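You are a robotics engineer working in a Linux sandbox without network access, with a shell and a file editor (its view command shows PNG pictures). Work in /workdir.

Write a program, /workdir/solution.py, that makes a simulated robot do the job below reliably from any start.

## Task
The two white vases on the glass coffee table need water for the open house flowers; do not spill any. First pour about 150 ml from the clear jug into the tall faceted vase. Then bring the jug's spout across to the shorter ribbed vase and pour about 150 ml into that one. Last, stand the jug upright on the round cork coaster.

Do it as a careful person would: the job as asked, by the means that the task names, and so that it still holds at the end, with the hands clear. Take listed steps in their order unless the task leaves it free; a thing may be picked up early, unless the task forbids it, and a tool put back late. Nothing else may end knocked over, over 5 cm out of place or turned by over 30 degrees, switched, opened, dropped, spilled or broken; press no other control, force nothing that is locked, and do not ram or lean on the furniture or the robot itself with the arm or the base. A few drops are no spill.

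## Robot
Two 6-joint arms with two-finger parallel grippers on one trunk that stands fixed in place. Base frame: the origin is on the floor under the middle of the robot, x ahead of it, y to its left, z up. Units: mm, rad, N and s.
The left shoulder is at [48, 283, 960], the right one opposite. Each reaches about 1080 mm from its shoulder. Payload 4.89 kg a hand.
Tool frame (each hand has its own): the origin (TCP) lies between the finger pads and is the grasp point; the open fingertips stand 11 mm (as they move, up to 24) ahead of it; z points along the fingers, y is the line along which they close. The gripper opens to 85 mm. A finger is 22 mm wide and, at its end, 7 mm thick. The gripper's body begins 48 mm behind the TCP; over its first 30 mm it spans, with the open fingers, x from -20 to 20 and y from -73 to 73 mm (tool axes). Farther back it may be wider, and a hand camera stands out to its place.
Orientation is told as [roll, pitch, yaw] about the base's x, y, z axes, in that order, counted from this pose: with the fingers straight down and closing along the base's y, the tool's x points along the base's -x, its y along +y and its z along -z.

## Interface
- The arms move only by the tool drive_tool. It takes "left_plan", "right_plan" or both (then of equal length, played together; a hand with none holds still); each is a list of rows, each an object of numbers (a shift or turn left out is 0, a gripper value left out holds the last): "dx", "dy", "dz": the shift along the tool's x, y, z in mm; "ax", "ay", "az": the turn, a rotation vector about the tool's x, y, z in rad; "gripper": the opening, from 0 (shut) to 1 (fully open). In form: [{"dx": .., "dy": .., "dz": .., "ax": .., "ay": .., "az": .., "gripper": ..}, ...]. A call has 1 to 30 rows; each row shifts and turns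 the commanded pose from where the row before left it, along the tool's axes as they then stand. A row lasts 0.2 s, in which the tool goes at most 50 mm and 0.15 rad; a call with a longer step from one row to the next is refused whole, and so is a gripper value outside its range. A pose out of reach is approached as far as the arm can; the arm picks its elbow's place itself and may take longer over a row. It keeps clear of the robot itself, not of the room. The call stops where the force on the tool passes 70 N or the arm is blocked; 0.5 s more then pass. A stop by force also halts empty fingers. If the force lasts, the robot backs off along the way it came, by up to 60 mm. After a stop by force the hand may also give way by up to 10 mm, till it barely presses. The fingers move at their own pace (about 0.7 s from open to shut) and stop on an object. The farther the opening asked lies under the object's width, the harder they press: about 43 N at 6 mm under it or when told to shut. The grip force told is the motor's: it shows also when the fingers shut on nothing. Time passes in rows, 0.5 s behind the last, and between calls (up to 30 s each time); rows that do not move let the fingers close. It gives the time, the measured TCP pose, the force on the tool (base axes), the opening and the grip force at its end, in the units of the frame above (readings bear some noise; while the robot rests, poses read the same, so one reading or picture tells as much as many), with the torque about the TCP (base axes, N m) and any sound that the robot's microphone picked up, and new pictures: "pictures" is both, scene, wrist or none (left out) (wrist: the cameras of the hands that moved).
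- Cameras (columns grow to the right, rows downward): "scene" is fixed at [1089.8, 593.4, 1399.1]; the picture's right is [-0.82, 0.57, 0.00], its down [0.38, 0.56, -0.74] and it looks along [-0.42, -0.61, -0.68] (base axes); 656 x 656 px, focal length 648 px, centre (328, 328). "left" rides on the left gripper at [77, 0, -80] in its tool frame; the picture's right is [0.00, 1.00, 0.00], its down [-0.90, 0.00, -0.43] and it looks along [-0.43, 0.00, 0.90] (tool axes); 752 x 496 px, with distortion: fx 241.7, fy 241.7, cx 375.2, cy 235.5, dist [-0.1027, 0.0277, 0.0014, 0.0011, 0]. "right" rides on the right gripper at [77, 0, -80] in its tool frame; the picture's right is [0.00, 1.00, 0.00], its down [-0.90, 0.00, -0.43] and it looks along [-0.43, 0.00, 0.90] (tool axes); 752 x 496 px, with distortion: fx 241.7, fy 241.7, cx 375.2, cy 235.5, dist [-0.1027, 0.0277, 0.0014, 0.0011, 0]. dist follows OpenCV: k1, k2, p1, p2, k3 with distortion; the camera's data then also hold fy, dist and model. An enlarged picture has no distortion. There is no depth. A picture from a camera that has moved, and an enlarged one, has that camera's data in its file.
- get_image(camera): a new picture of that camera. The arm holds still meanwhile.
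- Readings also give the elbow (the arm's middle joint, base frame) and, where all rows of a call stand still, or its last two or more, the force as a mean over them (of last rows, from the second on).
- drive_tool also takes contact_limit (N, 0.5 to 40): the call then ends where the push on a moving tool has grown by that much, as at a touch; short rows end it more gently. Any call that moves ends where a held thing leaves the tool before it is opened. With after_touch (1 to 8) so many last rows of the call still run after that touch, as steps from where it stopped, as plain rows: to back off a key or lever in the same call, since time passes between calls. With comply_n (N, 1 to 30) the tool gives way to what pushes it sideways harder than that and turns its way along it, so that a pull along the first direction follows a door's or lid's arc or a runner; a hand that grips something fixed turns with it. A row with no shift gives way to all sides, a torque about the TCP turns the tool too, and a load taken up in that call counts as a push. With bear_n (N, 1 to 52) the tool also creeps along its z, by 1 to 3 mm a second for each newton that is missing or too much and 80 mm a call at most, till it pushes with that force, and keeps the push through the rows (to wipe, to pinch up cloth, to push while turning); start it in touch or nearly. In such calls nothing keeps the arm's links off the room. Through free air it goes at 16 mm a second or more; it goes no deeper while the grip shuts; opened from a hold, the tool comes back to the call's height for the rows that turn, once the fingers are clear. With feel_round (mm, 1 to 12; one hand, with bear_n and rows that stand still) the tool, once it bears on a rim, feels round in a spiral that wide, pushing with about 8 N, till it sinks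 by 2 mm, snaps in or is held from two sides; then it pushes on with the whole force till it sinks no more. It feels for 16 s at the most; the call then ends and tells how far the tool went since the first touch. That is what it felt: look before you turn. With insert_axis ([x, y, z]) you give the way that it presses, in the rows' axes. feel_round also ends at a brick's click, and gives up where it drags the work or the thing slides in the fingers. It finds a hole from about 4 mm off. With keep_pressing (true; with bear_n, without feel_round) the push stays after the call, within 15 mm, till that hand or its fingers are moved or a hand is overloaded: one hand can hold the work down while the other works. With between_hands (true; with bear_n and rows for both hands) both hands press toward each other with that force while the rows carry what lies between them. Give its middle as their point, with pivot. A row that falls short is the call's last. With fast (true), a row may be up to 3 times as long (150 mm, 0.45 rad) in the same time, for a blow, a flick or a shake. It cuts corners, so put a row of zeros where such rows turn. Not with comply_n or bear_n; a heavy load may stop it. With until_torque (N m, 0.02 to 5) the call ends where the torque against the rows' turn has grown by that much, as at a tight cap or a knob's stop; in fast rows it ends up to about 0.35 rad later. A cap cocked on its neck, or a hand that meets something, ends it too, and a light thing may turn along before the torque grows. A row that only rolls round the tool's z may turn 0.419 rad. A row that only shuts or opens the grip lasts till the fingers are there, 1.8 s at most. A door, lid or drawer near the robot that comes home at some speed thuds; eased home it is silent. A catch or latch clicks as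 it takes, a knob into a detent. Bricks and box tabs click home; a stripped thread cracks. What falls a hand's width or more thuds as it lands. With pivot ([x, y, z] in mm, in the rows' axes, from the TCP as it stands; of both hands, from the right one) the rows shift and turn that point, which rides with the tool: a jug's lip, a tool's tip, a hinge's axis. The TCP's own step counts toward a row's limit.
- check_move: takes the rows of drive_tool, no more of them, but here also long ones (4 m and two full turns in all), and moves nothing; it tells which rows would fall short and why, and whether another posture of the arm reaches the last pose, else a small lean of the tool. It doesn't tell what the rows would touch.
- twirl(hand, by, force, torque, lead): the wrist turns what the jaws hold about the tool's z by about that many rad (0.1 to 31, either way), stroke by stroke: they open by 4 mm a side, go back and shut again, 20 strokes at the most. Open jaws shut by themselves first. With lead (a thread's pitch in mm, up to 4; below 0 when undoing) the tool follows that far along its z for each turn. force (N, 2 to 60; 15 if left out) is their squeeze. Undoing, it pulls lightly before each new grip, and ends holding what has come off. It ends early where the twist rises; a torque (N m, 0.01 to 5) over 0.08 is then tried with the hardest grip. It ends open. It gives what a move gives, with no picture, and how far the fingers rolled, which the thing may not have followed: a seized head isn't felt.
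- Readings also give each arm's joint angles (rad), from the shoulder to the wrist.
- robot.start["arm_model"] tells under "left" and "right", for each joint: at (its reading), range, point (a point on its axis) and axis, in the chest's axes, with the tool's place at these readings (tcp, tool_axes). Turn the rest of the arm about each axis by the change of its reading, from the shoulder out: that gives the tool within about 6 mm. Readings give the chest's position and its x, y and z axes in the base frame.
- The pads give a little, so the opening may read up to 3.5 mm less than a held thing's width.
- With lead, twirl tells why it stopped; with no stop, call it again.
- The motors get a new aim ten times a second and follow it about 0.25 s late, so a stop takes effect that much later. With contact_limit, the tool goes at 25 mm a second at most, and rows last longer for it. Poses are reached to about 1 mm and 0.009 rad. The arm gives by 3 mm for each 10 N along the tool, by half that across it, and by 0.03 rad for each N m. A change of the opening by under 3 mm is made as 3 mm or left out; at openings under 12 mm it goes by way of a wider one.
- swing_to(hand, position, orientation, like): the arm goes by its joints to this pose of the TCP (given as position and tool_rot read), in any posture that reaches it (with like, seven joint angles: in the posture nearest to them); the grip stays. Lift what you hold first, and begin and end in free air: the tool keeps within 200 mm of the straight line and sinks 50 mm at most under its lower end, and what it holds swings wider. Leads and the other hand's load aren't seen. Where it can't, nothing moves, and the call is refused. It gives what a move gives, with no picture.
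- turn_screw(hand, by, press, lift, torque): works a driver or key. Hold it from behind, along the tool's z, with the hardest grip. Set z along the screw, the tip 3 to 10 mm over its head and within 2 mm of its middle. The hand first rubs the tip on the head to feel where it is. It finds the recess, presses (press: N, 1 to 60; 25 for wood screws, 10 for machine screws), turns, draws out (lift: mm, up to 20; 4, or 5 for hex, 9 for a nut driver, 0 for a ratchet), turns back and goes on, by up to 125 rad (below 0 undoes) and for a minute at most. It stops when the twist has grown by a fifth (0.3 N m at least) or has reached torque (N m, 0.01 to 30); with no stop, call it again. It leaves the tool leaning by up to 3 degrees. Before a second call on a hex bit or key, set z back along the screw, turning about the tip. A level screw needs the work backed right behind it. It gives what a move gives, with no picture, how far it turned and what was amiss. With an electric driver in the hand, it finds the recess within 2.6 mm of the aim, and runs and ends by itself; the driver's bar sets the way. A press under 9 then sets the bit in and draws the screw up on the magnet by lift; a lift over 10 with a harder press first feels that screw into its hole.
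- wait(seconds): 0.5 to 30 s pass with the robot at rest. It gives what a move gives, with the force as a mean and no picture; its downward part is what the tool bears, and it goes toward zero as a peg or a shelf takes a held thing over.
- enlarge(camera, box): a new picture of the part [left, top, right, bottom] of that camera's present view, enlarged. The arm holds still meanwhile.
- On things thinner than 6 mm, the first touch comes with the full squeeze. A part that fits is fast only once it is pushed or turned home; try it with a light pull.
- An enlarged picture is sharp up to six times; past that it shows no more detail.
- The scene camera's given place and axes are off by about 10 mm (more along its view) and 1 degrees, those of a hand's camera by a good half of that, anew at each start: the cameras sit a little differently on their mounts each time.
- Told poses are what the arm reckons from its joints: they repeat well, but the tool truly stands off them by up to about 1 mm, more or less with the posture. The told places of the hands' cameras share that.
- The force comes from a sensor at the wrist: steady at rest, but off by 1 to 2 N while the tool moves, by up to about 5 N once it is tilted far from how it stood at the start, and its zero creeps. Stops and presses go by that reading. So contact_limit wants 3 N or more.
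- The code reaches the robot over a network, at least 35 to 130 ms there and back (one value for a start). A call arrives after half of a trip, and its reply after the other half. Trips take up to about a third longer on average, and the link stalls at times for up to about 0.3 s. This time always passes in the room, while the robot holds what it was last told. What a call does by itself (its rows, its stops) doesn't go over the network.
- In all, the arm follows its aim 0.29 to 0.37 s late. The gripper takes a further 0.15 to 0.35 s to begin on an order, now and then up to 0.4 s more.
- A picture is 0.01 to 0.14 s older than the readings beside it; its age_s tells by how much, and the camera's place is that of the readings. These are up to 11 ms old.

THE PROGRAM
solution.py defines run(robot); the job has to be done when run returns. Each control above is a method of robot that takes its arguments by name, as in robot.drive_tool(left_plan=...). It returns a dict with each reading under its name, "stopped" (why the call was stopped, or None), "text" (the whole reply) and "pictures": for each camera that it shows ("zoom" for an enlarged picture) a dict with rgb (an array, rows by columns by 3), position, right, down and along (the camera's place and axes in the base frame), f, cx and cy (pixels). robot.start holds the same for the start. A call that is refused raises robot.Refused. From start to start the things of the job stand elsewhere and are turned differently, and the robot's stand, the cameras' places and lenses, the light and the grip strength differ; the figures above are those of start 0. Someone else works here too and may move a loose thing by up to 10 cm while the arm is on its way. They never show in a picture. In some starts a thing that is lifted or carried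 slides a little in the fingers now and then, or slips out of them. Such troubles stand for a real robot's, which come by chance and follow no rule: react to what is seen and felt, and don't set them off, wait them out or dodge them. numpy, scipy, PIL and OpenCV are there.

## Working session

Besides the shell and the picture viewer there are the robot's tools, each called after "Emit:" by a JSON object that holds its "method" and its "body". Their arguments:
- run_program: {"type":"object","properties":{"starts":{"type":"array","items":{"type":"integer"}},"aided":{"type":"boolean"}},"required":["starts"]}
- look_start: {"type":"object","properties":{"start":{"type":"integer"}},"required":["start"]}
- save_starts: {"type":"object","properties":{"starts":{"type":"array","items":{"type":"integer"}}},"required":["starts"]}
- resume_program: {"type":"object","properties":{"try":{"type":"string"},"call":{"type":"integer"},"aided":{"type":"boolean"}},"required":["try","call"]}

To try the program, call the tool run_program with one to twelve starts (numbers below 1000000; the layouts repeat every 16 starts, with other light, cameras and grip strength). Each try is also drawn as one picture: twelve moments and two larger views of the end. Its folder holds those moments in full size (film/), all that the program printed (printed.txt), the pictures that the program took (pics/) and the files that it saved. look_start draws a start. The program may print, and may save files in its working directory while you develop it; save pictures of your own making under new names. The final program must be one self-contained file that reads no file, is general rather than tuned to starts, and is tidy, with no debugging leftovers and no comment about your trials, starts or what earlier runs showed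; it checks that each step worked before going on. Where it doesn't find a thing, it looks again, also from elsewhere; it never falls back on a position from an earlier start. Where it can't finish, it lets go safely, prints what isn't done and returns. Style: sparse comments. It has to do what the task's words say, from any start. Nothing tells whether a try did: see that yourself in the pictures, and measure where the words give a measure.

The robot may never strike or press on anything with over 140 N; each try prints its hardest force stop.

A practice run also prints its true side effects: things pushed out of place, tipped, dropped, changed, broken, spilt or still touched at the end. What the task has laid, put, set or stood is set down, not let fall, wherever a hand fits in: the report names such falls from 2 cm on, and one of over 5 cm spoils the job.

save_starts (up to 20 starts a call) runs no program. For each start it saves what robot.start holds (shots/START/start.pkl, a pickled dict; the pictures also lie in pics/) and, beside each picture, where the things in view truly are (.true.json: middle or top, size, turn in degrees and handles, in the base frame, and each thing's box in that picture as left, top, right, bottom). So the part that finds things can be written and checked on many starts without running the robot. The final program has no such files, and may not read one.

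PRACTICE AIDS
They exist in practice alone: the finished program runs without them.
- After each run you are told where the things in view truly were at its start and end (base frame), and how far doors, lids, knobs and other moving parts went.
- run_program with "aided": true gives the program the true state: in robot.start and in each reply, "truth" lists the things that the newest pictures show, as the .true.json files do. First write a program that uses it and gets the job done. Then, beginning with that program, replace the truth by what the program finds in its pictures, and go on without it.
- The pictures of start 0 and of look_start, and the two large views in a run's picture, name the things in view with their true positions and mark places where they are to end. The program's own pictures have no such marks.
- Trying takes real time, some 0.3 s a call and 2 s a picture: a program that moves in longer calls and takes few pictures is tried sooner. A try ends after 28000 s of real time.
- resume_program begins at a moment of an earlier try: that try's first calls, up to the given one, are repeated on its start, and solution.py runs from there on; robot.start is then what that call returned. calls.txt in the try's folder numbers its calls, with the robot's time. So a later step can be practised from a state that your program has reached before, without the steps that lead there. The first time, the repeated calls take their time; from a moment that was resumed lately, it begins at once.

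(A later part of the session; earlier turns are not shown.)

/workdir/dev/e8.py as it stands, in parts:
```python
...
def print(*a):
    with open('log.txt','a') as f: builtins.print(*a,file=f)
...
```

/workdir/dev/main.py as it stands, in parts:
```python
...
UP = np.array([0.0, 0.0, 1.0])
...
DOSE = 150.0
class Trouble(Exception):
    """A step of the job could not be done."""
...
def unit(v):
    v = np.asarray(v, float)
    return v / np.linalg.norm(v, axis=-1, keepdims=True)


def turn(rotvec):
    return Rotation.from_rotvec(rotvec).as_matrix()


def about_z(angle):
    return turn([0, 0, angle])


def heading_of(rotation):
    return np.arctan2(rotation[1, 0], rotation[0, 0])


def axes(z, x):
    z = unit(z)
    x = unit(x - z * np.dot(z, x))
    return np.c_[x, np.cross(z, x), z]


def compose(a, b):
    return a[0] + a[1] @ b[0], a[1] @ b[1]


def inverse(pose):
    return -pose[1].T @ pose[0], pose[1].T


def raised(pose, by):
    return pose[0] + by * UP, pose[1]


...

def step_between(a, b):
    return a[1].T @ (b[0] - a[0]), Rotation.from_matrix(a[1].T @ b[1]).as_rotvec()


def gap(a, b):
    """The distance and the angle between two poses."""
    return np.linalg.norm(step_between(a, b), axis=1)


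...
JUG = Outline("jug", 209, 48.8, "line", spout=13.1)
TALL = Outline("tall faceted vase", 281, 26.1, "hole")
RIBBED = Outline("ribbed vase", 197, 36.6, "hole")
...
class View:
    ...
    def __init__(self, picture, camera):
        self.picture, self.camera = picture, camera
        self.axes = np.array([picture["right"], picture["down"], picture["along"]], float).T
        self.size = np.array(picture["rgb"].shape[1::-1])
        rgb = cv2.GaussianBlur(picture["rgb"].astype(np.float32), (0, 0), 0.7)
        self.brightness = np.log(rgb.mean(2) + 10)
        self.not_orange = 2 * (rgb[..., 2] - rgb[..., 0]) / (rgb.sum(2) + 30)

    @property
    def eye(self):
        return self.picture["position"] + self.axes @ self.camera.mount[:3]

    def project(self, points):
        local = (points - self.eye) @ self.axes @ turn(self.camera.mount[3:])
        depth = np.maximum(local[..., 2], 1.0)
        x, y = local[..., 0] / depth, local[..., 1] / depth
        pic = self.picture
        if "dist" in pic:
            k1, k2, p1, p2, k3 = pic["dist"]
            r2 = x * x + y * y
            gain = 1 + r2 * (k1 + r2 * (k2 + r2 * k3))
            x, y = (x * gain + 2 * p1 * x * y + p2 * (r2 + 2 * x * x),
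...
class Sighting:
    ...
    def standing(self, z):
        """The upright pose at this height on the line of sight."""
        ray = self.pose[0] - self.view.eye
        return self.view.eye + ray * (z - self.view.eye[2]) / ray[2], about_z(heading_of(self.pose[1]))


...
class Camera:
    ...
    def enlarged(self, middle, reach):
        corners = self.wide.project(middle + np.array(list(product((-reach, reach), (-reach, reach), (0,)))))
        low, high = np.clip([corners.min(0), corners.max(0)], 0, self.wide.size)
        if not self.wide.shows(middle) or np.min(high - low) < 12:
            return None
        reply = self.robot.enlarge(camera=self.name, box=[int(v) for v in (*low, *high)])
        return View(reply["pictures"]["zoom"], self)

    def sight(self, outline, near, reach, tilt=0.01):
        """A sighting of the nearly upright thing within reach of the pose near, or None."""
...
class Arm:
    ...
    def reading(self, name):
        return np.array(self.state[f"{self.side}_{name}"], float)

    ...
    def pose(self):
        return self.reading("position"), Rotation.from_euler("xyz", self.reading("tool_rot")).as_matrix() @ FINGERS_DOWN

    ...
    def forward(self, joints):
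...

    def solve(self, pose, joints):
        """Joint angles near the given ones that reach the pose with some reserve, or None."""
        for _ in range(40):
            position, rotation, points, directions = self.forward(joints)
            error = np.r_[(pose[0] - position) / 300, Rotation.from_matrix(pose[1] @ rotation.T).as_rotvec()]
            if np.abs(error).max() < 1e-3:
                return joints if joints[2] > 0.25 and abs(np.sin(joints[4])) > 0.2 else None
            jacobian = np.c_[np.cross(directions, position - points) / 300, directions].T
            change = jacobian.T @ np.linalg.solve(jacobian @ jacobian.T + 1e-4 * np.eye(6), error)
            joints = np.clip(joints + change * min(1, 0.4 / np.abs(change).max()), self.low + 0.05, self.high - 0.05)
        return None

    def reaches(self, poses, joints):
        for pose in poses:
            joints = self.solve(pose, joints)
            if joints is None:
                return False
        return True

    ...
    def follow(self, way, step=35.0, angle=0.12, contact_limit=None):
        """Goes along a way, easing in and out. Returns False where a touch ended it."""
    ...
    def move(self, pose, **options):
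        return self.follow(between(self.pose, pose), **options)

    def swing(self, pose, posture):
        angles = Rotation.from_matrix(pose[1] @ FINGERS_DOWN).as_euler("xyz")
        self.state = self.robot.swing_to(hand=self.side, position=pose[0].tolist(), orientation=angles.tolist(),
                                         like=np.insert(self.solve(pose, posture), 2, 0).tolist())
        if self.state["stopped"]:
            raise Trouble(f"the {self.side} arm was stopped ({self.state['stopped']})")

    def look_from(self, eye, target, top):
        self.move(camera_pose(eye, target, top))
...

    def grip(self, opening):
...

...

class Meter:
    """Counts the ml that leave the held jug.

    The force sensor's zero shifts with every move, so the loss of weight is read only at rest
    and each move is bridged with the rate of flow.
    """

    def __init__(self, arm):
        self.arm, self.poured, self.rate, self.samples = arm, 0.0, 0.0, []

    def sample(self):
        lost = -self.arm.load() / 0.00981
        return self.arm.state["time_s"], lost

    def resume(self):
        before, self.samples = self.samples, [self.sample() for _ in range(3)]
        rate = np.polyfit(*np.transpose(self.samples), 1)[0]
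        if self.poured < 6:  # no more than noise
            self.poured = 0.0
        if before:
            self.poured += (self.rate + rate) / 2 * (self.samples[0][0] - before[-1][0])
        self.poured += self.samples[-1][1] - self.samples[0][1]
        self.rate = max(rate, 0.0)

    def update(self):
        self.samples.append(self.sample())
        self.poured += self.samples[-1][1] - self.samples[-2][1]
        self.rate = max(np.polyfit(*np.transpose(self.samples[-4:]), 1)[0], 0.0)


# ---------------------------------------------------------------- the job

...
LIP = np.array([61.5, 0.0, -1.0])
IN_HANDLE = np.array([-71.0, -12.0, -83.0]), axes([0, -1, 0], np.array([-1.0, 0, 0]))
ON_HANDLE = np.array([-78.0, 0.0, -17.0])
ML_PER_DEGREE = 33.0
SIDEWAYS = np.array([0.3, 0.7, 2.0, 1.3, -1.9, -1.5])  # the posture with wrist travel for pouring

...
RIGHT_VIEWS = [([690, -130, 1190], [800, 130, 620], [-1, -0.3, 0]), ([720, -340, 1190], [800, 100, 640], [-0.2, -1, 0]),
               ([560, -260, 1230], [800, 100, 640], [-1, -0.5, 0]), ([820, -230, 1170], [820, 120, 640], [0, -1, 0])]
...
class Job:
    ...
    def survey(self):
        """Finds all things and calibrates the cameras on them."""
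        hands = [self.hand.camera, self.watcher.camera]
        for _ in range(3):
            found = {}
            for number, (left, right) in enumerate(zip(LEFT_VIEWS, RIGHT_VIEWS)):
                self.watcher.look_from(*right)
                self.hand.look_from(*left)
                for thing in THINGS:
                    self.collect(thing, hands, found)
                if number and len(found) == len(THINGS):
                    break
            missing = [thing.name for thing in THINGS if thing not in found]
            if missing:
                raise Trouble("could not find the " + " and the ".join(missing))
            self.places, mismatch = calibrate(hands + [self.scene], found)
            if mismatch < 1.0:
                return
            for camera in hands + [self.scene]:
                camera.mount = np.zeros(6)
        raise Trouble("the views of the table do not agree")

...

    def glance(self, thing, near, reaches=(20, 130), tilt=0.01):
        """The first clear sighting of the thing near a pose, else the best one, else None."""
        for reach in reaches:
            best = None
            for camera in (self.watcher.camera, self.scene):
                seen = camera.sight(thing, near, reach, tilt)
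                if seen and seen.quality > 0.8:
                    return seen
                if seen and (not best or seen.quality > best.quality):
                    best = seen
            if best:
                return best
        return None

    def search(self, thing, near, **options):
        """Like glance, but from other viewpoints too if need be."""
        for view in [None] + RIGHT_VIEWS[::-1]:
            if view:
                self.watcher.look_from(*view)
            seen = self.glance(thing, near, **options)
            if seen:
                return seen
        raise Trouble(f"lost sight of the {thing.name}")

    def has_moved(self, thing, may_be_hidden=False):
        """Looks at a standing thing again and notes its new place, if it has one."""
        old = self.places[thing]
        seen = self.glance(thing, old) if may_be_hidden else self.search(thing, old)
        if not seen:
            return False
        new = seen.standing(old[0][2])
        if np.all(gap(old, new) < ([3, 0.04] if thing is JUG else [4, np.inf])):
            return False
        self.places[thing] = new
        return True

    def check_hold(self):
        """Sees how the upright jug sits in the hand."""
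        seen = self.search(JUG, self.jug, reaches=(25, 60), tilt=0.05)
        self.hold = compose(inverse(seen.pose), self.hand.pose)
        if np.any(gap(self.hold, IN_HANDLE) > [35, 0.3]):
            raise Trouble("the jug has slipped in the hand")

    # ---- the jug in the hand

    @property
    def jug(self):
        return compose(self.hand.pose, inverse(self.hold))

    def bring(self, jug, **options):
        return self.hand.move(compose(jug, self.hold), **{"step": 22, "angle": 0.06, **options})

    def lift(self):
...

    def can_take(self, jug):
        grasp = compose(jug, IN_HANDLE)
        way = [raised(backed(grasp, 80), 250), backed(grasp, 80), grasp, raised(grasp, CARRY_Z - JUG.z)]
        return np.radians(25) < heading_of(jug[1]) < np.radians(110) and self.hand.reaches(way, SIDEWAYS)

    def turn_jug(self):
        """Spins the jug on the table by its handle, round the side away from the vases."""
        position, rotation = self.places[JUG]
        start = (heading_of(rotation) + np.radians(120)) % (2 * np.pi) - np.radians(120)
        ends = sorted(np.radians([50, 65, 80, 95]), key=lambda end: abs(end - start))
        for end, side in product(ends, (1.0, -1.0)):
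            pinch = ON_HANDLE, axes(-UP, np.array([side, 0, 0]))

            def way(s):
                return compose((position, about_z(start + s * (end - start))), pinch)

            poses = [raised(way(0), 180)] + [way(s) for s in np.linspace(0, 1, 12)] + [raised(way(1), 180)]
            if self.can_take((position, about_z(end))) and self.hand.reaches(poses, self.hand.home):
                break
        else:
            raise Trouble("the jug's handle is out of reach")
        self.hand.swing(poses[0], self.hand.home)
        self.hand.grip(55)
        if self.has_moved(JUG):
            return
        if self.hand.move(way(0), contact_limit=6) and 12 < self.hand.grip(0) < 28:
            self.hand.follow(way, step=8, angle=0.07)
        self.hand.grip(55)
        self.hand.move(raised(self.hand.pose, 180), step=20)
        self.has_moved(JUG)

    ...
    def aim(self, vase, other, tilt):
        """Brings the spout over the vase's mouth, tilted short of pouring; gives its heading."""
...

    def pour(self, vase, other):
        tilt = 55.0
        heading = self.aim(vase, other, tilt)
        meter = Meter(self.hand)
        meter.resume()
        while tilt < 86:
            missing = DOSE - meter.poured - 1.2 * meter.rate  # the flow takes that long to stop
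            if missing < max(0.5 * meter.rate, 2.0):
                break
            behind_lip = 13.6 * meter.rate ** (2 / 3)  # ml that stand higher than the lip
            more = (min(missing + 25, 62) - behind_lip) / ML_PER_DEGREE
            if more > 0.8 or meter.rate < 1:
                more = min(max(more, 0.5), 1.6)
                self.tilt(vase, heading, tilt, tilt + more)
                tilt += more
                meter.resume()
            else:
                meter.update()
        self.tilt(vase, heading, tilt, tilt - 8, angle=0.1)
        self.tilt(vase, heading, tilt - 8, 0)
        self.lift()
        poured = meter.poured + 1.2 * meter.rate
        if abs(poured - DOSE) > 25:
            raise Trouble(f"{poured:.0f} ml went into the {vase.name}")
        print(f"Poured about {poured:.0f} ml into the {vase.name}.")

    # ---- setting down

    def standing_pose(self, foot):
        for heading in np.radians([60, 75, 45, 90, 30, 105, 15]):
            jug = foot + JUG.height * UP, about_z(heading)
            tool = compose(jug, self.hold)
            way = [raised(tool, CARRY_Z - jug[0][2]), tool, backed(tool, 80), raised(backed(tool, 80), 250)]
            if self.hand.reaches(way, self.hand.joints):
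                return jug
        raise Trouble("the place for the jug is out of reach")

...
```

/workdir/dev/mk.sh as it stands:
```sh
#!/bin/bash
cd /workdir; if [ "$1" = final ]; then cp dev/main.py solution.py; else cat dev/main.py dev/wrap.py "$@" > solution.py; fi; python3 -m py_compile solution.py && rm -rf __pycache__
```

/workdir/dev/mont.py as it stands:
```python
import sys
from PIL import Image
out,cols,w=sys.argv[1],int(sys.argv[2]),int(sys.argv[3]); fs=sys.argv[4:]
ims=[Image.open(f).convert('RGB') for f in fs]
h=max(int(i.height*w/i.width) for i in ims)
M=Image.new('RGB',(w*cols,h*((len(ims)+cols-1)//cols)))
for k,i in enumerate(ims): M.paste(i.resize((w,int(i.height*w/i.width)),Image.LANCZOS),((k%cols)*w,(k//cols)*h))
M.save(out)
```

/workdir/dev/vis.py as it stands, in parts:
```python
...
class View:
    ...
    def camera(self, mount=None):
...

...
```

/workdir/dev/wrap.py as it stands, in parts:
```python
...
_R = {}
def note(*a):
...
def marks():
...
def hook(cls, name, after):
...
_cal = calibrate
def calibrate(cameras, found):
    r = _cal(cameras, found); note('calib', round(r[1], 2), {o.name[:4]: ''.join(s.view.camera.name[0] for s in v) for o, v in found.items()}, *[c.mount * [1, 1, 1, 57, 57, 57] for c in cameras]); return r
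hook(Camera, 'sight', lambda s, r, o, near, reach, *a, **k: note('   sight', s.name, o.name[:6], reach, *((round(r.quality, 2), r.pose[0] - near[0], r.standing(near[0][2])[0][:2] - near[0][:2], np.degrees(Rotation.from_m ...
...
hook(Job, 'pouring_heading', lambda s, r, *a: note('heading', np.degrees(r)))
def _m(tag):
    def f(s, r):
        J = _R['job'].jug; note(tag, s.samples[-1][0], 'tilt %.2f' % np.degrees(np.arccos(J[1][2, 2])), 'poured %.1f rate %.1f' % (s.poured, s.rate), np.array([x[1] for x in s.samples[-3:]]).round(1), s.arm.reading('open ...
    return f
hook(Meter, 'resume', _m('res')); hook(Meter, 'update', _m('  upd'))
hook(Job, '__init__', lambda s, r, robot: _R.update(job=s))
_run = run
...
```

```bash
cd /workdir && sed 's/\.0,/,/g; s/\.0\]/]/g' runs/014_start35/log.txt | cut -c1-330
```

```text
(611, 427) 35 [-0.97  1.3   1.97  1.7   0.36 -1.57] [[298, 753, 1075], [271, 712, 686], [375, 640, 686], [432, 558, 586]] every row is in reach
(611, 427) 50 None None every row is in reach
(611, 427) 65 [-0.86  1.43  2.27  2.13 -0.27 -1.57] [[340, 735, 1018], [204, 576, 686], [300, 494, 686], [391, 451, 586]] left hand would fall short: row 2, 3, 4 (row 2: the arm would meet the robot's body; short by 104.0 mm and 0.0 rad; another posture of the arm reaches the last pose)
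(611, 427) 80 [-0.57  1.47  2.3   2.2  -0.82 -1.57] [[419, 643, 1002], [225, 518, 686], [293, 411, 686], [392, 394, 586]] left hand would fall short: row 2, 3 (row 2: the arm would meet the robot's body; short by 80.0 mm and 0.0 rad; another posture of the arm reaches the last pose)
(611, 427) 95 [-0.18  1.41  2.24  2.08 -1.48 -1.57] [[474, 489, 1028], [285, 454, 686], [308, 329, 686], [408, 338, 586]] every row is in reach
(611, 427) 108 [ 0.08  1.34  2.13  1.89 -1.96 -1.57] [[472, 381, 1058], [348, 390, 686], [338, 264, 686], [433, 295, 586]] every row is in reach
(560, 450) 35 [-1.13  1.31  2.03  1.77  0.52 -1.57] [[243, 788, 1070], [209, 718, 686], [324, 663, 686], [381, 581, 586]] every row is in reach
(560, 450) 50 [-1.18  1.39  2.21  2.03  0.31 -1.57] [[226, 804, 1037], [159, 643, 686], [277, 595, 686], [353, 531, 586]] every row is in reach
(560, 450) 65 None None left hand would fall short: row 2, 3, 4 (row 2: the arm would meet the robot's body; short by 122.0 mm and 0.0 rad; another posture of the arm reaches the last pose)
(560, 450) 80 None None left hand would fall short: row 1, 2, 3, 4 (row 1: the arm would meet the robot's body; short by 20.0 mm and 0.017 rad; another posture of the arm reaches the last pose)
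(560, 450) 95 [-0.37  1.54  2.35  2.31 -1.29 -1.57] [[459, 566, 975], [212, 471, 686], [257, 352, 686], [357, 361, 586]] left hand would fall short: row 2, 3, 4 (row 2: the arm would meet the robot's body; short by 134.0 mm and 0.0 rad; another posture of the arm reaches the last pose)
(560, 450) 108 [-0.    1.41  2.24  2.09 -1.88 -1.57] [[480, 414, 1027], [287, 414, 686], [287, 287, 686], [382, 318, 586]] every row is in reach
(580, 300) 35 None None every row is in reach
(580, 300) 50 None None left hand would fall short: row 2, 3, 4 (row 2: the arm would meet the robot's body; short by 98.0 mm and 0.0 rad; another posture of the arm reaches the last pose)
(580, 300) 65 [-0.42  1.52  2.34  2.28 -0.71 -1.57] [[450, 587, 984], [217, 483, 686], [269, 367, 686], [360, 324, 586]] left hand would fall short: row 2, 3, 4 (row 2: the arm would meet the robot's body; short by 96.0 mm and 0.0 rad; another posture of the arm reaches the last pose)
(580, 300) 80 [ 0.01  1.45  2.28  2.16 -1.41 -1.57] [[482, 409, 1012], [264, 411, 686], [262, 284, 686], [361, 267, 586]] every row is in reach
(580, 300) 95 [ 0.34  1.35  2.15  1.93 -1.99 -1.57] [[449, 277, 1053], [319, 322, 686], [277, 202, 686], [377, 211, 586]] every row is in reach
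(580, 300) 108 [ 0.49  1.3   1.99  1.72 -2.37 -1.57] [[418, 221, 1074], [367, 249, 686], [307, 137, 686], [402, 168, 586]] every row is in reach
(560, 156) 35 [-0.33  1.4   2.23  2.07 -0.28 -1.57] [[458, 550, 1031], [283, 489, 686], [324, 369, 686], [381, 287, 586]] every row is in reach
(560, 156) 50 [-0.07  1.44  2.28  2.15 -0.8  -1.57] [[481, 443, 1015], [268, 428, 686], [277, 301, 686], [353, 237, 586]] every row is in reach
(560, 156) 65 [ 0.29  1.4   2.22  2.05 -1.43 -1.57] [[458, 292, 1034], [286, 344, 686], [249, 223, 686], [340, 180, 586]] every row is in reach
(560, 156) 80 [ 0.58  1.33  2.09  1.84 -1.98 -1.57] [[401, 188, 1063], [312, 246, 686], [242, 140, 686], [341, 123, 586]] every row is in reach
(560, 156) 95 [ 0.74  1.29  1.9   1.62 -2.4  -1.57] [[357, 139, 1078], [343, 152, 686], [257, 58, 686], [357, 67, 586]] every row is in reach
(560, 156) 108 [ 0.8   1.3   1.7   1.43 -2.69 -1.57] [[340, 121, 1074], [378, 81, 686], [287, -7, 686], [382, 24, 586]] left hand would fall short: row 1, 2, 3 (row 1: the arm would meet the robot's body; short by 7.0 mm and 0.017 rad; another posture of the arm reaches the last pose)
(650, 500) 35 [-0.99  1.29  1.77  1.49  0.38 -1.57] [[291, 757, 1077], [308, 783, 686], [414, 713, 686], [471, 631, 586]] every row is in reach
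(650, 500) 50 None None every row is in reach
(650, 500) 65 [-0.92  1.34  2.13  1.91 -0.21 -1.57] [[315, 746, 1056], [238, 643, 686], [339, 567, 686], [430, 524, 586]] every row is in reach
(650, 500) 80 [-0.73  1.39  2.21  2.03 -0.67 -1.57] [[376, 693, 1038], [248, 579, 686], [332, 484, 686], [431, 467, 586]] every row is in reach
(650, 500) 95 [-0.42  1.37  2.19  2.   -1.24 -1.57] [[443, 585, 1043], [295, 518, 686], [347, 402, 686], [447, 411, 586]] every row is in reach
(650, 500) 108 [-0.16  1.33  2.11  1.86 -1.72 -1.57] [[468, 481, 1061], [356, 462, 686], [377, 337, 686], [472, 368, 586]] every row is in reach
(500, 350) 35 [-1.18  1.44  2.27  2.14  0.57 -1.57] [[227, 807, 1016], [147, 612, 686], [264, 563, 686], [321, 481, 586]] left hand would fall short: row 2, 3, 4 (row 2: the arm would meet the robot's body; short by 89.0 mm and 0.0 rad; another posture of the arm reaches the last pose)
(500, 350) 50 None None left hand would fall short: row 1, 2, 3, 4 (row 1: the arm would meet the robot's body; short by 44.0 mm and 0.052 rad; no clear posture reaches the last pose from here; it does with the tool turned by [-0.175, -0.209, 0] rad about the base axes)
(500, 350) 65 None None left hand would fall short: row 1, 2, 3, 4 (row 1: the arm would meet the robot's body; short by 73.0 mm and 0.017 rad; another posture of the arm reaches the last pose)
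(500, 350) 80 None None left hand would fall short: row 1, 2, 3, 4 (row 1: the arm would meet the robot's body; short by 54.0 mm and 0.035 rad; another posture of the arm reaches the last pose)
(500, 350) 95 [ 0.22  1.51  2.33  2.28 -1.88 -1.57] [[473, 321, 985], [225, 376, 686], [197, 252, 686], [297, 261, 586]] left hand would fall short: row 1, 2, 3, 4 (row 1: the arm would meet the robot's body; short by 13.0 mm and 0.017 rad; another posture of the arm reaches the last pose)
(500, 350) 108 [ 0.46  1.38  2.2   2.   -2.35 -1.57] [[430, 227, 1042], [284, 300, 686], [227, 187, 686], [322, 218, 586]] every row is in reach
(500, 100) 35 [-0.14  1.48  2.31  2.22 -0.47 -1.57] [[480, 472, 999], [246, 439, 686], [264, 313, 686], [321, 231, 586]] every row is in reach
(500, 100) 50 [ 0.23  1.47  2.3   2.2  -1.11 -1.57] [[470, 315, 1004], [246, 368, 686], [217, 245, 686], [293, 181, 586]] left hand would fall short: row 2, 3, 4 (row 2: the arm would meet the robot's body; short by 180.0 mm and 0.0 rad; another posture of the arm reaches the last pose)
(500, 100) 65 [ 0.61  1.38  2.2   2.01 -1.74 -1.57] [[398, 176, 1041], [262, 271, 686], [189, 167, 686], [280, 124, 586]] left hand would fall short: row 1, 2, 3, 4 (row 1: the arm would meet the robot's body; short by 20.0 mm and 0.0 rad; another posture of the arm reaches the last pose)
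(500, 100) 80 [ 0.84  1.31  2.04  1.77 -2.23 -1.57] [[330, 110, 1070], [277, 169, 686], [182, 84, 686], [281, 67, 586]] left hand would fall short: row 1, 2, 3, 4 (row 1: the arm would meet the robot's body; short by 30.0 mm and 0.017 rad; another posture of the arm reaches the last pose)
(500, 100) 95 [ 0.94  1.29  1.83  1.54 -2.6  -1.57] [[294, 85, 1078], [300, 77, 686], [197, 2, 686], [297, 11, 586]] left hand would fall short: row 1, 2, 3, 4 (row 1: the arm would meet the robot's body; short by 16.0 mm and 0.017 rad; another posture of the arm reaches the last pose)
(500, 100) 108 [ 0.97  1.31  1.62  1.36 -2.86 -1.57] [[285, 77, 1069], [332, 8, 686], [227, -63, 686], [322, -32, 586]] left hand would fall short: row 1, 2, 3, 4 (row 1: the arm would meet the robot's body; short by 45.0 mm and 0.105 rad; no clear posture reaches the last pose from here; it does with the tool turned by [0.087, 
{'stopped': None, 'left hand would fall short': "row 1, 2, 3, 4 (row 1: the arm would meet the robot's body; short by 45.0 mm and 0.105 rad; no clear posture reaches the last pose from here; it does with the tool turned by [0.087, -0.244, 0] rad about the base axes)", 'truth': [{'name': 'water jug', 'centre': [601, 449, 565], 's
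```

```bash
cd /workdir && python3 - <<'E'
s=open('dev/main.py').read()
def rep(a,b,new):
    global s
    i=s.index(a); j=s.index(b,i) if b else len(s); s=s[:i]+new+s[j:]

rep("    def solve(self","    def reaches(",'''    def solve(self, pose, posture):
        """Joint angles in this posture that reach the pose, clear of the trunk and with some reserve, or None."""
        joints = posture
        for _ in range(40):
            position, rotation, points, directions = self.forward(joints)
            error = np.r_[(pose[0] - position) / 300, Rotation.from_matrix(pose[1] @ rotation.T).as_rotvec()]
            if np.abs(error).max() < 1e-3:
                wrist = points[3:, :2]
                clear = wrist[:, 0].min() > 255 and np.linalg.norm(wrist, axis=1).min() > 295
                return joints if clear and joints[2] > 0.25 and np.sin(joints[4]) * np.sign(posture[4]) > 0.2 else None
            jacobian = np.c_[np.cross(directions, position - points) / 300, directions].T
            change = jacobian.T @ np.linalg.solve(jacobian @ jacobian.T + 1e-4 * np.eye(6), error)
            joints = np.clip(joints + change * min(1, 0.4 / np.abs(change).max()), self.low + 0.05, self.high - 0.05)
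        return None

''')

rep("class Meter:","# ---------------------------------------------------------------- the job",'''# ---------------------------------------------------------------- measuring

def capacity(tilt):
    """The ml that the jug holds at this tilt (degrees, 55 to 86)."""
    return 402 - 29.6 * (tilt - 72) + 0.3 * (tilt - 72) ** 2


def flow(above_lip):
    """The ml a second that run out while so many ml stand higher than the lip."""
    return 14.5 * (np.maximum(above_lip, 0) / 50) ** 1.3


class Meter:
    """Tells how much has been poured.

    The force sensor's zero jumps with every move, so the jug can't just be weighed. The flow is
    followed for every possible filling instead, and each is rated by the loss of weight felt at rest.
    """

    def __init__(self, time, tilt):
        self.filling = np.arange(30.0, 1100.0)
        self.water = self.filling.copy()
        self.zero, self.misfit = np.zeros_like(self.water), np.zeros_like(self.water)
        self.time, self.tilt, self.doubt, self.readings = time, tilt, 1e8, 0

    def advance(self, time):
        for _ in range(20):
            self.water -= flow(self.water - capacity(self.tilt)) * (time - self.time) / 20
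        self.time = time

    def tilted(self, time, tilt):
        self.advance(time)
        self.tilt, self.readings = tilt, 0
        self.doubt += 60 ** 2

    def weighed(self, time, load):
        self.advance(time)
        self.readings += 1
        self.doubt += 1.3 ** 2  # the zero's creep
        variance = self.doubt + 1.9 ** 2
        miss = load / 0.00981 - self.water - self.zero
        self.misfit += miss ** 2 / variance
        self.zero += miss * self.doubt / variance
        self.doubt *= 1 - self.doubt / variance

    def estimate(self):
        """The ml poured so far and the ml that stand higher than the lip."""
        weights = np.exp((self.misfit.min() - self.misfit) / 2)
        return np.average([self.filling - self.water, self.water - capacity(self.tilt)], 1, weights)


''')
s=s.replace("ML_PER_DEGREE = 33.0\n","")
s=s.replace("            if mismatch < 1.0:","            if mismatch < 2.5:")

rep("    def glance(self","    # ---- the jug in the hand",'''    def glance(self, thing, near, reaches=(20, 130), tilt=0.01):
        """Sightings of the thing near a pose, the best first."""
        for reach in reaches:
            seen = [camera.sight(thing, near, reach, tilt) for camera in (self.watcher.camera, self.scene)]
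            seen = [s for s in seen if s and (reach == reaches[0] or s.quality > 0.75)]
            if seen:
                return sorted(seen, key=lambda s: -s.quality)
        return []

    def search(self, thing, near, **options):
        """Like glance, but from other viewpoints too if need be."""
        for view in [None] + RIGHT_VIEWS[::-1]:
            if view:
                self.watcher.look_from(*view)
            seen = self.glance(thing, near, **options)
            if seen:
                return seen
        raise Trouble(f"lost sight of the {thing.name}")

    def has_moved(self, thing, may_be_hidden=False):
        """Looks at a standing thing again and notes its new place, if it has one."""
        old = self.places[thing]
        seen = self.glance(thing, old) if may_be_hidden else self.search(thing, old)
        news = [s.standing(old[0][2]) for s in seen if s.quality > seen[0].quality - 0.1]
        slack = [2.5, 0.04] if thing is JUG else [5, np.inf]
        if not news or any(np.all(gap(old, new) < slack) for new in news):
            return False
        self.places[thing] = mean_pose(news)
        return True

    def check_hold(self):
        """Sees how the upright jug sits in the hand."""
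        seen = self.search(JUG, self.jug, reaches=(25, 60), tilt=0.05)
        seen = [s for s in seen if s.quality > seen[0].quality - 0.1]
        rotation = mean_pose([s.pose for s in seen])[1]
        # One view tells depth poorly: take the point nearest to the lines of sight and, weakly, the hand's word.
        weights, points = [0.1 * np.eye(3)], [self.hand.pose[0] - rotation @ self.hold[0]]
        for sighting in seen:
            ray = unit(sighting.pose[0] - sighting.view.eye)
            weights.append(np.eye(3) - np.outer(ray, ray))
            points.append(sighting.pose[0])
        position = np.linalg.solve(sum(weights), sum(w @ p for w, p in zip(weights, points)))
        self.hold = compose(inverse((position, rotation)), self.hand.pose)
        if np.any(gap(self.hold, IN_HANDLE) > [35, 0.3]):
            raise Trouble("the jug has slipped in the hand")

''')
s=s.replace('''def step_between(a, b):''','''def mean_pose(poses):
    return np.mean([p[0] for p in poses], 0), Rotation.from_matrix([p[1] for p in poses]).mean().as_matrix()


def step_between(a, b):''')
s=s.replace("np.radians(25) < heading_of(jug[1]) < np.radians(110)","np.radians(25) < heading_of(jug[1]) < np.radians(115)")
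s=s.replace("np.radians([50, 65, 80, 95])","np.radians([45, 55, 65, 75, 85, 95, 105])")
s=s.replace("            if self.can_take((position, about_z(end))) and self.hand.reaches(poses, self.hand.home):",
"""            takes = all(self.can_take((position, about_z(end + error))) for error in (-0.06, 0.06))
            if takes and self.hand.reaches(poses, self.hand.home):""")

rep("    def pour(self","    # ---- setting down",'''    def pour(self, vase, other):
        tilt = 55.0
        heading = self.aim(vase, other, tilt)
        meter = Meter(self.hand.time, self.jug_tilt)
        while True:
            load = self.hand.load()
            meter.weighed(self.hand.time, load)
            poured, above_lip = meter.estimate()
            poured += 1.1 * flow(above_lip)  # it runs on that long before the spout is up
            if poured + 0.5 * flow(above_lip) > DOSE or tilt > 86:
                break
            more = (min(DOSE - poured + 14, 58) - above_lip) / (capacity(tilt) - capacity(tilt + 1))
            if meter.readings >= 4 and (more > 0.8 or above_lip < 6):
                more = np.clip(more, 0.5, 1.8)
                self.tilt(vase, heading, tilt, tilt + more)
                tilt += more
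                meter.tilted(self.hand.time, self.jug_tilt)
        self.tilt(vase, heading, tilt, tilt - 8, angle=0.1)
        self.tilt(vase, heading, tilt - 8, 0)
        self.lift()
        if abs(poured - DOSE) > 20:
            raise Trouble(f"about {poured:.0f} ml went into the {vase.name}")
        print(f"Poured about {poured:.0f} ml into the {vase.name}.")

''')
s=s.replace('''    def bring(self, jug, **options):''','''    @property
    def jug_tilt(self):
        return np.degrees(np.arccos(self.jug[1][2, 2]))

    def bring(self, jug, **options):''')
s=s.replace('''    @property
    def joints(self):''','''    @property
    def time(self):
        return self.state["time_s"]

    @property
    def joints(self):''')
s=s.replace("[60, 75, 45, 90, 30, 105, 15]","[55, 45, 65, 35, 75, 25, 90, 15, 105, 0]")
open('dev/main.py','w').write(s)

w=open('dev/wrap.py').read()
i=w.index("def _m(tag)"); j=w.index("hook(Job, '__init__'")
w=w[:i]+'''def _w(s, r, time, load):
    p, x = s.estimate(); wt = np.exp((s.misfit.min() - s.misfit) / 2); m = np.average(s.filling, weights=wt)
    _R.setdefault('W', []).append(('w', time, s.tilt, load / .00981, id(s)))
    if x > -20 or s.readings == 4: note(' w', time, 'tilt %.2f poured %.1f above %.1f fill %.0f +- %.1f misfit %.0f' % (s.tilt, p, x, m, np.sqrt(np.average((s.filling - m) ** 2, weights=wt)), s.misfit.min()), round(load / .00981), _R['job'].hand.reading('opening'))
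    if _R.get('snap') and x > 35 and s.readings == 1:
        j = _R['job']; j.scene.enlarged(compose(j.jug, (LIP, np.eye(3)))[0] - 15 * UP, 60); note('snap')
hook(Meter, 'weighed', _w)
hook(Meter, 'tilted', lambda s, r, time, tilt: _R.setdefault('W', []).append(('m', time, tilt, np.nan, id(s))))
hook(Job, 'pour', lambda s, r, *a: pickle.dump(_R['W'], open('W.pkl', 'wb')))
'''+w[j:]
w=w.replace("    r = _cal(cameras, found); note(","    pickle.dump(([(o.name, s.view.camera.name, s.view.picture, s.pose) for o, v in found.items() for s in v], {o.name: p for o, p in marks().items()}), open('S.pkl', 'wb'))\n    r = _cal(cameras, found); note(")
open('dev/wrap.py','w').write(w)
E
cat > dev/dump.py <<'E'

_job_run = _run
_R['snap'] = True
def dump(job, vase):
    H = job.hand; R = axes(-UP, np.array([0., 1, 0])); m = job.places[vase][0]
    H.move(raised(H.pose, 100))
    H.swing((np.array([650., 200, 1000]), R), H.home); H.grip(5)
    H.move((np.r_[m[:2], 850], R)); H.move((m - 22 * UP, R), step=15); H.grip(85)
    H.move((m + 20 * UP, R), step=5); H.move((m + 330 * UP, R), step=20); H.move((np.array([640., 420, 1080]), R), step=20)
    note('vase load', H.load())
    p = H.pose[0]; H.follow(lambda s: (p + s * np.array([100, 0, 150]), turn([0, -2.5 * s, 0]) @ R), angle=.08)
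    robot = job.hand.robot; robot.wait(seconds=12); note('vase load', H.load(), H.reading('opening'))
def _run(robot):
    _job_run(robot)
    vase = (TALL, RIBBED)[int(robot.start['left_position'][0] * 10) % 2]; print('DUMP', vase.name)
    dump(_R['job'], vase)
E
python3 dev/t_reach.py 2>&1 | cut -c1-200; dev/mk.sh dev/dump.py
```

```text
 0 take0 1111 | [1017.   91.]    .   . 150 132 116 102  94  90   .   .   . | [987. -44.]    .   . 119 125 130 134 137   .   .   .   . | [717.  78.] 0111111
 1 take1 1111 | [1043.  187.]    .   .   .  94  90  90  90  90  95   .   . | [948.  76.]    .   . 141 144 147 148 148 147 144   .   . | [726.  10.] 1111111
 2 take1 1111 | [1067.  305.]    .   .   .   .  90  90  90  90  95   .   . | [972. 194.]    .   .   . 144 147 148 148 147 144 141   . | [750.  85.] 0111111
 3 take0 0001 | [924. 157.]    .   .   .  90  90  90  96 109 128 148   . | [773.  76.]    .   . 172 173 173 171 169 165 160 154 148 | [555.  28.] 0110001
 4 take0 1111 | [1017.   13.]    .   .   .  94  90  90  90   .   .   .   . | [922. -98.]    . 137 141 144 147 148 148   .   .   .   . | [ 708. -285.] 1111000
 5 take1 1111 | [941. 187.]    .   .   .  94  90  90  90  90  95 106   . | [846.  76.]    .   . 141 144 147 148 148 147 144 141   . | [621. -83.] 1111111
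 6 take1 1111 | [886. 137.]    .   .   .  94  90  90  90  90  95 106   . | [791.  26.]    .   . 141 144 147 148 148 147 144 141   . | [569. -40.] 1110001
 7 take0 1111 | [1045.   82.]    .   .   .  95  90  90  90  90   .   .   . | [918. -67.]    . 186 190 194 196 197 197   .   .   .   . | [ 698. -184.] 1111100
 8 take1 1111 | [1002.  187.]    .   .   .  94  90  90  90  90  95   .   . | [907.  76.]    .   . 141 144 147 148 148 147 144   .   . | [680. -20.] 1111111
 9 take1 1111 | [1017.  273.]    .   .   .  94  90  90  90  90  95 106   . | [922. 162.]    .   .   . 144 147 148 148 147 144 141   . | [695. -18.] 1111111
10 take1 0111 | [868. 187.]    .   .   .  94  90  90  90  90  95 106 121 | [773.  76.]    .   . 141 144 147 148 148 147 144 141 136 | [553.  22.] 1110001
11 take1 1111 | [1017.  309.]    .   .   .   .  90  90  90  90  95 106   . | [922. 198.]    .   .   . 144 147 148 148 147 144 141   . | [706.  92.] 0111111
12 take1 1111 | [1014.  187.]    .   .   .  94  90  90  90  90  95   .   . | [919.  76.]    .   . 141 144 147 148 148 147 144   .   . | [707. -69.] 1111111
13 take1 1111 | [1017.  138.]    .   .   .  94  90  90  90  90  95   .   . | [922.  27.]    .   . 141 144 147 148 148 147   .   .   . | [709. -57.] 1111111
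14 take1 1111 | [1021.  137.]    .   . 104  94  90  90  90  90  95   .   . | [926.  26.]    .   . 141 144 147 148 148 147   .   .   . | [703.  -7.] 1111111
15 take1 1111 | [937. 264.]    .   .   .  96  90  90  90  90  92 103 120 | [831. 126.]    .   . 167 171 174 175 176 175 173 169 165 | [609.  60.] 0111111
```

Emit:
{"method": "run_program", "body": {"starts": [35,39,42,43], "aided": true}}

```text
start 35: the program ran to its end; ended at 427 s after 295 calls; force stops 0; side effects: ribbed vase tipped; spilled 145 ml or g; ribbed vase was pushed out of place; ribbed vase is still touched; something was spilt; picture: runs/015_start35/film.png
truly, at the start (base frame, mm): water jug middle [601.0, 449.0, 565.0], turned 102.0 degrees; tall faceted vase middle [924.0, 157.0, 603.0], turned 6.0 degrees; ribbed vase middle [773.0, 76.0, 561.0], turned -90.0 degrees; coaster top [555.0, 28.0, 466.0], turned 17.0 degrees
truly, at the end (base frame, mm): water jug middle [541.0, 11.0, 571.0], turned -136.0 degrees; tall faceted vase middle [924.0, 157.0, 603.0], turned 6.0 degrees; ribbed vase middle [795.0, 419.0, 1285.0], turned -90.0 degrees; coaster top [555.0, 28.0, 466.0], turned 17.0 degrees
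truly, parts that move: boxwood sprigs turns from -10 (shut) to 10 (open) degrees: 0 at the start, 0 to 0.3 on the way, 0.3 at the end
Poured about 159 ml into the tall faceted vase.
Poured about 148 ml into the ribbed vase.
DUMP ribbed vase
 s: (p + s * np.array([100, 0, 150]), turn([0, -2.5 * s, 0]) @ R), angle=.08)
                   ~~~~~~~~^^^^^^^^^^^^^^^^^^^^^^^^^^^^^^^^^^^^^^^^^^^^^^^^^^^^^^^^^^^^^^^^^^^^^^^^^^^^^^^^^^^^
  File "solution.py", line 382, in follow
    raise Trouble(f"the {self.side} arm did not get to its pose ({stopped or 'out of reach'})")
<run_path>.Trouble: the left arm did not get to its pose (out of reach)

start 39: the program ran to its end; ended at 317 s after 242 calls; force stops 0; side effects: none; picture: runs/015_start39/film.png
truly, at the start (base frame, mm): water jug middle [778.0, 315.0, 565.0], turned -17.0 degrees; tall faceted vase middle [1045.0, 82.0, 603.0], turned -168.0 degrees; ribbed vase middle [918.0, -67.0, 561.0], turned -179.0 degrees; coaster top [698.0, -184.0, 466.0], turned 114.0 degrees
truly, at the end (base frame, mm): water jug middle [685.0, -202.0, 571.0], turned -125.0 degrees; tall faceted vase middle [1045.0, 82.0, 603.0], turned -168.0 degrees; ribbed vase middle [918.0, -67.0, 561.0], turned -179.0 degrees; coaster top [698.0, -183.0, 466.0], turned 114.0 degrees; grey tray middle [985.0, -16.0, 482.0], turned -123.0 degrees; wire star middle [990.0, -311.0, 600.0], turned -90.0 degrees; boxwood sprigs middle [1007.0, 330.0, 648.0], turned to 0.3 degrees (shut -10.0, open 10.0)
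truly, parts that move: boxwood sprigs turns from -10 (shut) to 10 (open) degrees: 0 at the start, 0 to 0.3 on the way, 0.3 at the end
Poured about 150 ml into the tall faceted vase.
Poured about 150 ml into the ribbed vase.
DUMP ribbed vase
~~~~~^^^^^^^^^^^^^^^^^^^^^^^^
  File "solution.py", line 386, in move
    return self.follow(between(self.pose, pose), **options)
           ~~~~~~~~~~~^^^^^^^^^^^^^^^^^^^^^^^^^^^^^^^^^^^^^
  File "solution.py", line 382, in follow
    raise Trouble(f"the {self.side} arm did not get to its pose ({stopped or 'out of reach'})")
<run_path>.Trouble: the left arm did not get to its pose (out of reach)

start 42: the program ran to its end; ended at 378 s after 272 calls; force stops 0; side effects: tall vase tipped; spilled 146 ml or g; tall vase was pushed out of place; boxwood was pushed out of place; tall vase was dropped, not set down; something was spilt; picture: runs/015_start42/film.png
truly, at the start (base frame, mm): water jug middle [581.0, 206.0, 565.0], turned -90.0 degrees; tall faceted vase middle [868.0, 187.0, 603.0], turned -90.0 degrees; ribbed vase middle [773.0, 76.0, 561.0], turned -90.0 degrees; coaster top [553.0, 22.0, 466.0], turned 99.0 degrees
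truly, at the end (base frame, mm): water jug middle [539.0, 5.0, 571.0], turned -135.0 degrees; tall faceted vase middle [241.0, 1273.0, 65.0], turned -46.0 degrees; ribbed vase middle [773.0, 76.0, 561.0], turned -90.0 degrees; coaster top [553.0, 23.0, 466.0], turned 99.0 degrees
truly, parts that move: boxwood sprigs turns from -10 (shut) to 10 (open) degrees: 0 at the start, 0 to 0.3 on the way, 0.3 at the end
Poured about 156 ml into the tall faceted vase.
Poured about 150 ml into the ribbed vase.
DUMP tall faceted vase
 s: (p + s * np.array([100, 0, 150]), turn([0, -2.5 * s, 0]) @ R), angle=.08)
                   ~~~~~~~~^^^^^^^^^^^^^^^^^^^^^^^^^^^^^^^^^^^^^^^^^^^^^^^^^^^^^^^^^^^^^^^^^^^^^^^^^^^^^^^^^^^^
  File "solution.py", line 382, in follow
    raise Trouble(f"the {self.side} arm did not get to its pose ({stopped or 'out of reach'})")
<run_path>.Trouble: the left arm did not get to its pose (out of reach)

start 43: the program ran to its end; ended at 309 s after 242 calls; force stops 0; side effects: none; picture: runs/015_start43/film.png
truly, at the start (base frame, mm): water jug middle [730.0, 328.0, 565.0], turned -90.0 degrees; tall faceted vase middle [1017.0, 309.0, 603.0], turned -90.0 degrees; ribbed vase middle [922.0, 198.0, 561.0], turned -90.0 degrees; coaster top [706.0, 92.0, 466.0], turned -180.0 degrees
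truly, at the end (base frame, mm): water jug middle [696.0, 74.0, 571.0], turned -127.0 degrees; tall faceted vase middle [1017.0, 309.0, 603.0], turned -90.0 degrees; ribbed vase middle [922.0, 198.0, 561.0], turned -90.0 degrees; coaster top [706.0, 92.0, 466.0], turned 180.0 degrees; boxwood sprigs middle [1007.0, 568.0, 648.0], turned to 0.3 degrees (shut -10.0, open 10.0); grey tray middle [985.0, 222.0, 482.0], turned -123.0 degrees; potted boxwood middle [1012.0, 567.0, 519.0], turned -90.0 degrees
truly, parts that move: boxwood sprigs turns from -10 (shut) to 10 (open) degrees: 0 at the start, 0 to 0.3 on the way, 0.3 at the end
Poured about 150 ml into the tall faceted vase.
Poured about 149 ml into the ribbed vase.
DUMP tall faceted vase
~~~~~^^^^^^^^^^^^^^^^^^^^^^^^
  File "solution.py", line 386, in move
    return self.follow(between(self.pose, pose), **options)
           ~~~~~~~~~~~^^^^^^^^^^^^^^^^^^^^^^^^^^^^^^^^^^^^^
  File "solution.py", line 382, in follow
    raise Trouble(f"the {self.side} arm did not get to its pose ({stopped or 'out of reach'})")
<run_path>.Trouble: the left arm did not get to its pose (out of reach)
```

```bash
cd /workdir; grep -v "sight\|^  File\|^    " runs/015_start35/log.txt | cut -c1-150 | head -75; python3 - <<'E'
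import glob,json,re
out=[]
for s in (35,39,42,43):
    calls=[l.split() for l in open(f'runs/015_start{s}/calls.txt') if l[0].isdigit()]
    ks=[int(c[0]) for a,c in zip(calls,calls[1:]) if c[3]=='enlarge' and a[3]=='wait']
    fs=[f'runs/015_start{s}/pics/{k:03d}_zoom.png' for k in ks]
    out+=[fs[1],fs[-1]]
open('/tmp/l','w').write(' '.join(out))
E
python3 dev/mont.py /tmp/m3.png 4 380 $(cat /tmp/l)
```

```text
calib 0.57 {'jug': 'lr', 'tall': 'lrsl', 'ribb': 'lrlr', 'coas': 'lrslr'} [-1.64  1.66 -0.34 -0.06 -0.13  0.32] [-2.77  3.79 -0.01 -0.11 -0.36 -0.38] 
place jug [608.2 425.4 668.8] [  0.    0.  -78.5] ERR [ 2.08  0.34 -0.18] -0.5
place tall faceted vase [923.8 157.1 741.3] [ 0.   0.  -7.3] ERR [-0.18  0.1   0.29] 
place ribbed vase [773.6  77.7 658.3] [0.  0.  8.4] ERR [0.65 1.69 1.27] 
place coaster [557.5  30.2 466. ] [ 0.   0.  -5.7] ERR [ 2.46  2.18 -0.03] 
grip 23.7 55 55.2 [ 0.3 -0.4  0.1]
grip 33.7 0 21.6 [-1.8  1.2  0.7]
grip 53.8 55 55.2 [ 0.1 -0.3  0.1]
MOVED jug [610.8 428.2 668.8] [ 0.   0.  95.3]
grip 64.2 25 25.2 [ 1.3  0.2 -5.5]
grip 86.2 85 72.8 [-0.6  0.  -1.5]
hold 92.4 [ 0.8 -3.4 -1.4] [0.4 0.4 0.4] open 73.2
heading 40.0
hold 107.5 [-0.1 -3.6  0.3] [ 1.5  1.1 -1.3] open 73.2
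 w 120.8 tilt 53.98 poured 0.0 above -495.2 fill 538 +- 292.9 misfit 0 1675 73.2
 w 126.4 tilt 56.78 poured 0.1 above -439.3 fill 483 +- 261.1 misfit 3 1586 73.2
 w 132.0 tilt 58.55 poured 0.0 above -408.5 fill 446 +- 240.0 misfit 5 1597 73.2
 w 137.7 tilt 60.41 poured 0.0 above -375.2 fill 410 +- 219.4 misfit 13 1676 73.2
 w 143.3 tilt 62.11 poured 0.0 above -343.1 fill 381 +- 202.6 misfit 22 1599 73.2
 w 148.9 tilt 63.90 poured 0.0 above -312.3 fill 349 +- 184.4 misfit 24 1631 73.2
 w 154.6 tilt 65.81 poured 0.2 above -273.4 fill 324 +- 169.6 misfit 24 1648 73.2
 w 160.2 tilt 67.62 poured 0.1 above -247.8 fill 290 +- 150.1 misfit 26 1683 73.2
 w 165.9 tilt 69.40 poured 0.2 above -215.6 fill 266 +- 136.1 misfit 27 1698 73.2
 w 171.5 tilt 71.02 poured 0.1 above -196.3 fill 235 +- 118.7 misfit 28 1685 73.2
 w 174.9 tilt 73.03 poured 20.3 above 12.5 fill 405 +- 66.1 misfit 28 1650 73.2
 w 176.0 tilt 73.03 poured 32.5 above 23.5 fill 428 +- 9.0 misfit 28 1642 73.2
 w 177.1 tilt 73.03 poured 39.5 above 18.9 fill 430 +- 7.7 misfit 28 1636 73.2
 w 179.3 tilt 74.51 poured 58.9 above 41.4 fill 430 +- 7.7 misfit 28 1625 73.2
snap
 w 180.7 tilt 74.51 poured 72.0 above 28.7 fill 430 +- 7.6 misfit 28 1611 73.2
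 w 181.8 tilt 74.51 poured 79.3 above 22.1 fill 431 +- 7.4 misfit 30 1601 73.2
 w 182.8 tilt 74.51 poured 84.2 above 17.8 fill 432 +- 7.3 misfit 31 1595 73.2
 w 185.0 tilt 75.96 poured 102.5 above 39.7 fill 432 +- 7.3 misfit 31 1601 73.2
snap
 w 186.2 tilt 75.96 poured 113.2 above 29.0 fill 432 +- 7.3 misfit 31 1590 73.2
 w 187.3 tilt 75.96 poured 119.9 above 22.3 fill 432 +- 7.3 misfit 31 1583 73.2
 w 188.4 tilt 75.96 poured 124.8 above 17.5 fill 432 +- 7.3 misfit 32 1577 73.2
 w 189.5 tilt 75.96 poured 128.5 above 13.9 fill 432 +- 7.3 misfit 36 1569 73.2
 w 190.6 tilt 75.96 poured 131.1 above 11.3 fill 432 +- 7.3 misfit 36 1569 73.2
 w 191.6 tilt 75.96 poured 133.0 above 9.4 fill 432 +- 7.3 misfit 36 1567 73.2
 w 192.8 tilt 75.96 poured 134.8 above 7.7 fill 432 +- 7.3 misfit 37 1563 73.2
 w 193.8 tilt 75.96 poured 135.9 above 6.5 fill 432 +- 7.3 misfit 37 1561 73.2
 w 194.9 tilt 75.96 poured 137.0 above 5.5 fill 432 +- 7.3 misfit 38 1563 73.2
 w 197.1 tilt 76.35 poured 140.8 above 12.3 fill 432 +- 7.3 misfit 38 1537 73.2
 w 198.2 tilt 76.35 poured 143.0 above 10.0 fill 432 +- 7.3 misfit 38 1533 73.2
 w 199.2 tilt 76.35 poured 144.6 above 8.4 fill 432 +- 7.3 misfit 38 1532 73.2
 w 200.3 tilt 76.35 poured 146.0 above 7.0 fill 432 +- 7.3 misfit 38 1530 73.2
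 w 201.4 tilt 76.35 poured 147.1 above 5.9 fill 432 +- 7.3 misfit 39 1531 73.2
 w 203.5 tilt 77.19 poured 153.8 above 21.6 fill 432 +- 7.3 misfit 39 1504 73.2
heading 40.0
hold 224.1 [ 2.6 -3.7  0.7] [ 1.5  1.3 -1.2] open 73.2
 w 237.1 tilt 54.40 poured 0.1 above -481.5 fill 535 +- 291.1 misfit 0 1489 73.2
 w 242.7 tilt 56.76 poured 0.1 above -435.2 fill 488 +- 264.2 misfit 2 1485 73.2
 w 248.6 tilt 58.19 poured 0.0 above -414.4 fill 454 +- 244.6 misfit 3 1519 73.2
 w 254.2 tilt 60.71 poured 0.0 above -368.0 fill 406 +- 217.3 misfit 4 1481 73.2
 w 259.9 tilt 62.19 poured 0.1 above -339.0 fill 382 +- 203.3 misfit 4 1489 73.2
 w 265.4 tilt 63.69 poured 0.1 above -309.6 fill 359 +- 190.0 misfit 4 1498 73.6
 w 271.1 tilt 65.92 poured 0.0 above -278.6 fill 314 +- 164.3 misfit 7 1476 73.6
 w 276.7 tilt 67.31 poured 0.0 above -254.7 fill 293 +- 151.8 misfit 9 1525 73.6
 w 282.3 tilt 69.48 poured 0.1 above -217.5 fill 261 +- 133.6 misfit 9 1515 73.6
 w 287.9 tilt 71.32 poured 0.2 above -188.1 fill 234 +- 118.2 misfit 10 1501 73.6
 w 293.6 tilt 72.95 poured 0.2 above -164.9 fill 209 +- 103.8 misfit 11 1511 73.6
 w 299.2 tilt 75.00 poured 0.4 above -131.6 fill 185 +- 89.4 misfit 13 1570 73.6
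 w 304.9 tilt 76.53 poured 0.8 above -106.1 fill 169 +- 79.6 misfit 14 1536 73.6
 w 309.4 tilt 78.47 poured 26.5 above 19.6 fill 269 +- 14.6 misfit 17 1504 73.6
 w 310.5 tilt 78.47 poured 35.7 above 17.0 fill 276 +- 10.7 misfit 18 1497 73.6
 w 312.6 tilt 79.83 poured 50.8 above 36.4 fill 276 +- 10.7 misfit 18 1467 73.6
snap
 w 313.8 tilt 79.83 poured 59.9 above 26.8 fill 275 +- 10.8 misfit 18 1459 73.6
 w 314.9 tilt 79.83 poured 67.4 above 20.8 fill 277 +- 10.4 misfit 19 1449 73.6
 w 316.0 tilt 79.83 poured 72.3 above 16.4 fill 277 +- 10.3 misfit 20 1444 73.6
 w 318.1 tilt 81.72 poured 90.7 above 44.0 fill 277 +- 10.3 misfit 20 1433 73.6
snap
 w 319.3 tilt 81.72 poured 102.9 above 31.9 fill 277 +- 10.3 misfit 20 1420 73.6
 w 320.4 tilt 81.72 poured 110.6 above 24.4 fill 278 +- 10.3 misfit 20 1411 73.6Traceback (most recent call last):
  File "/workdir/dev/mont.py", line 4, in <module>
    ims=[Image.open(f).convert('RGB') for f in fs]
         ~~~~~~~~~~^^^
    fp = builtins.open(filename, "rb")
FileNotFoundError: [Errno 2] No such file or directory: 'runs/015_start35/pics/133_zoom.png'
```

View /tmp/m3.png

```text
The path /tmp/m3.png does not exist. Please provide a valid path.
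```

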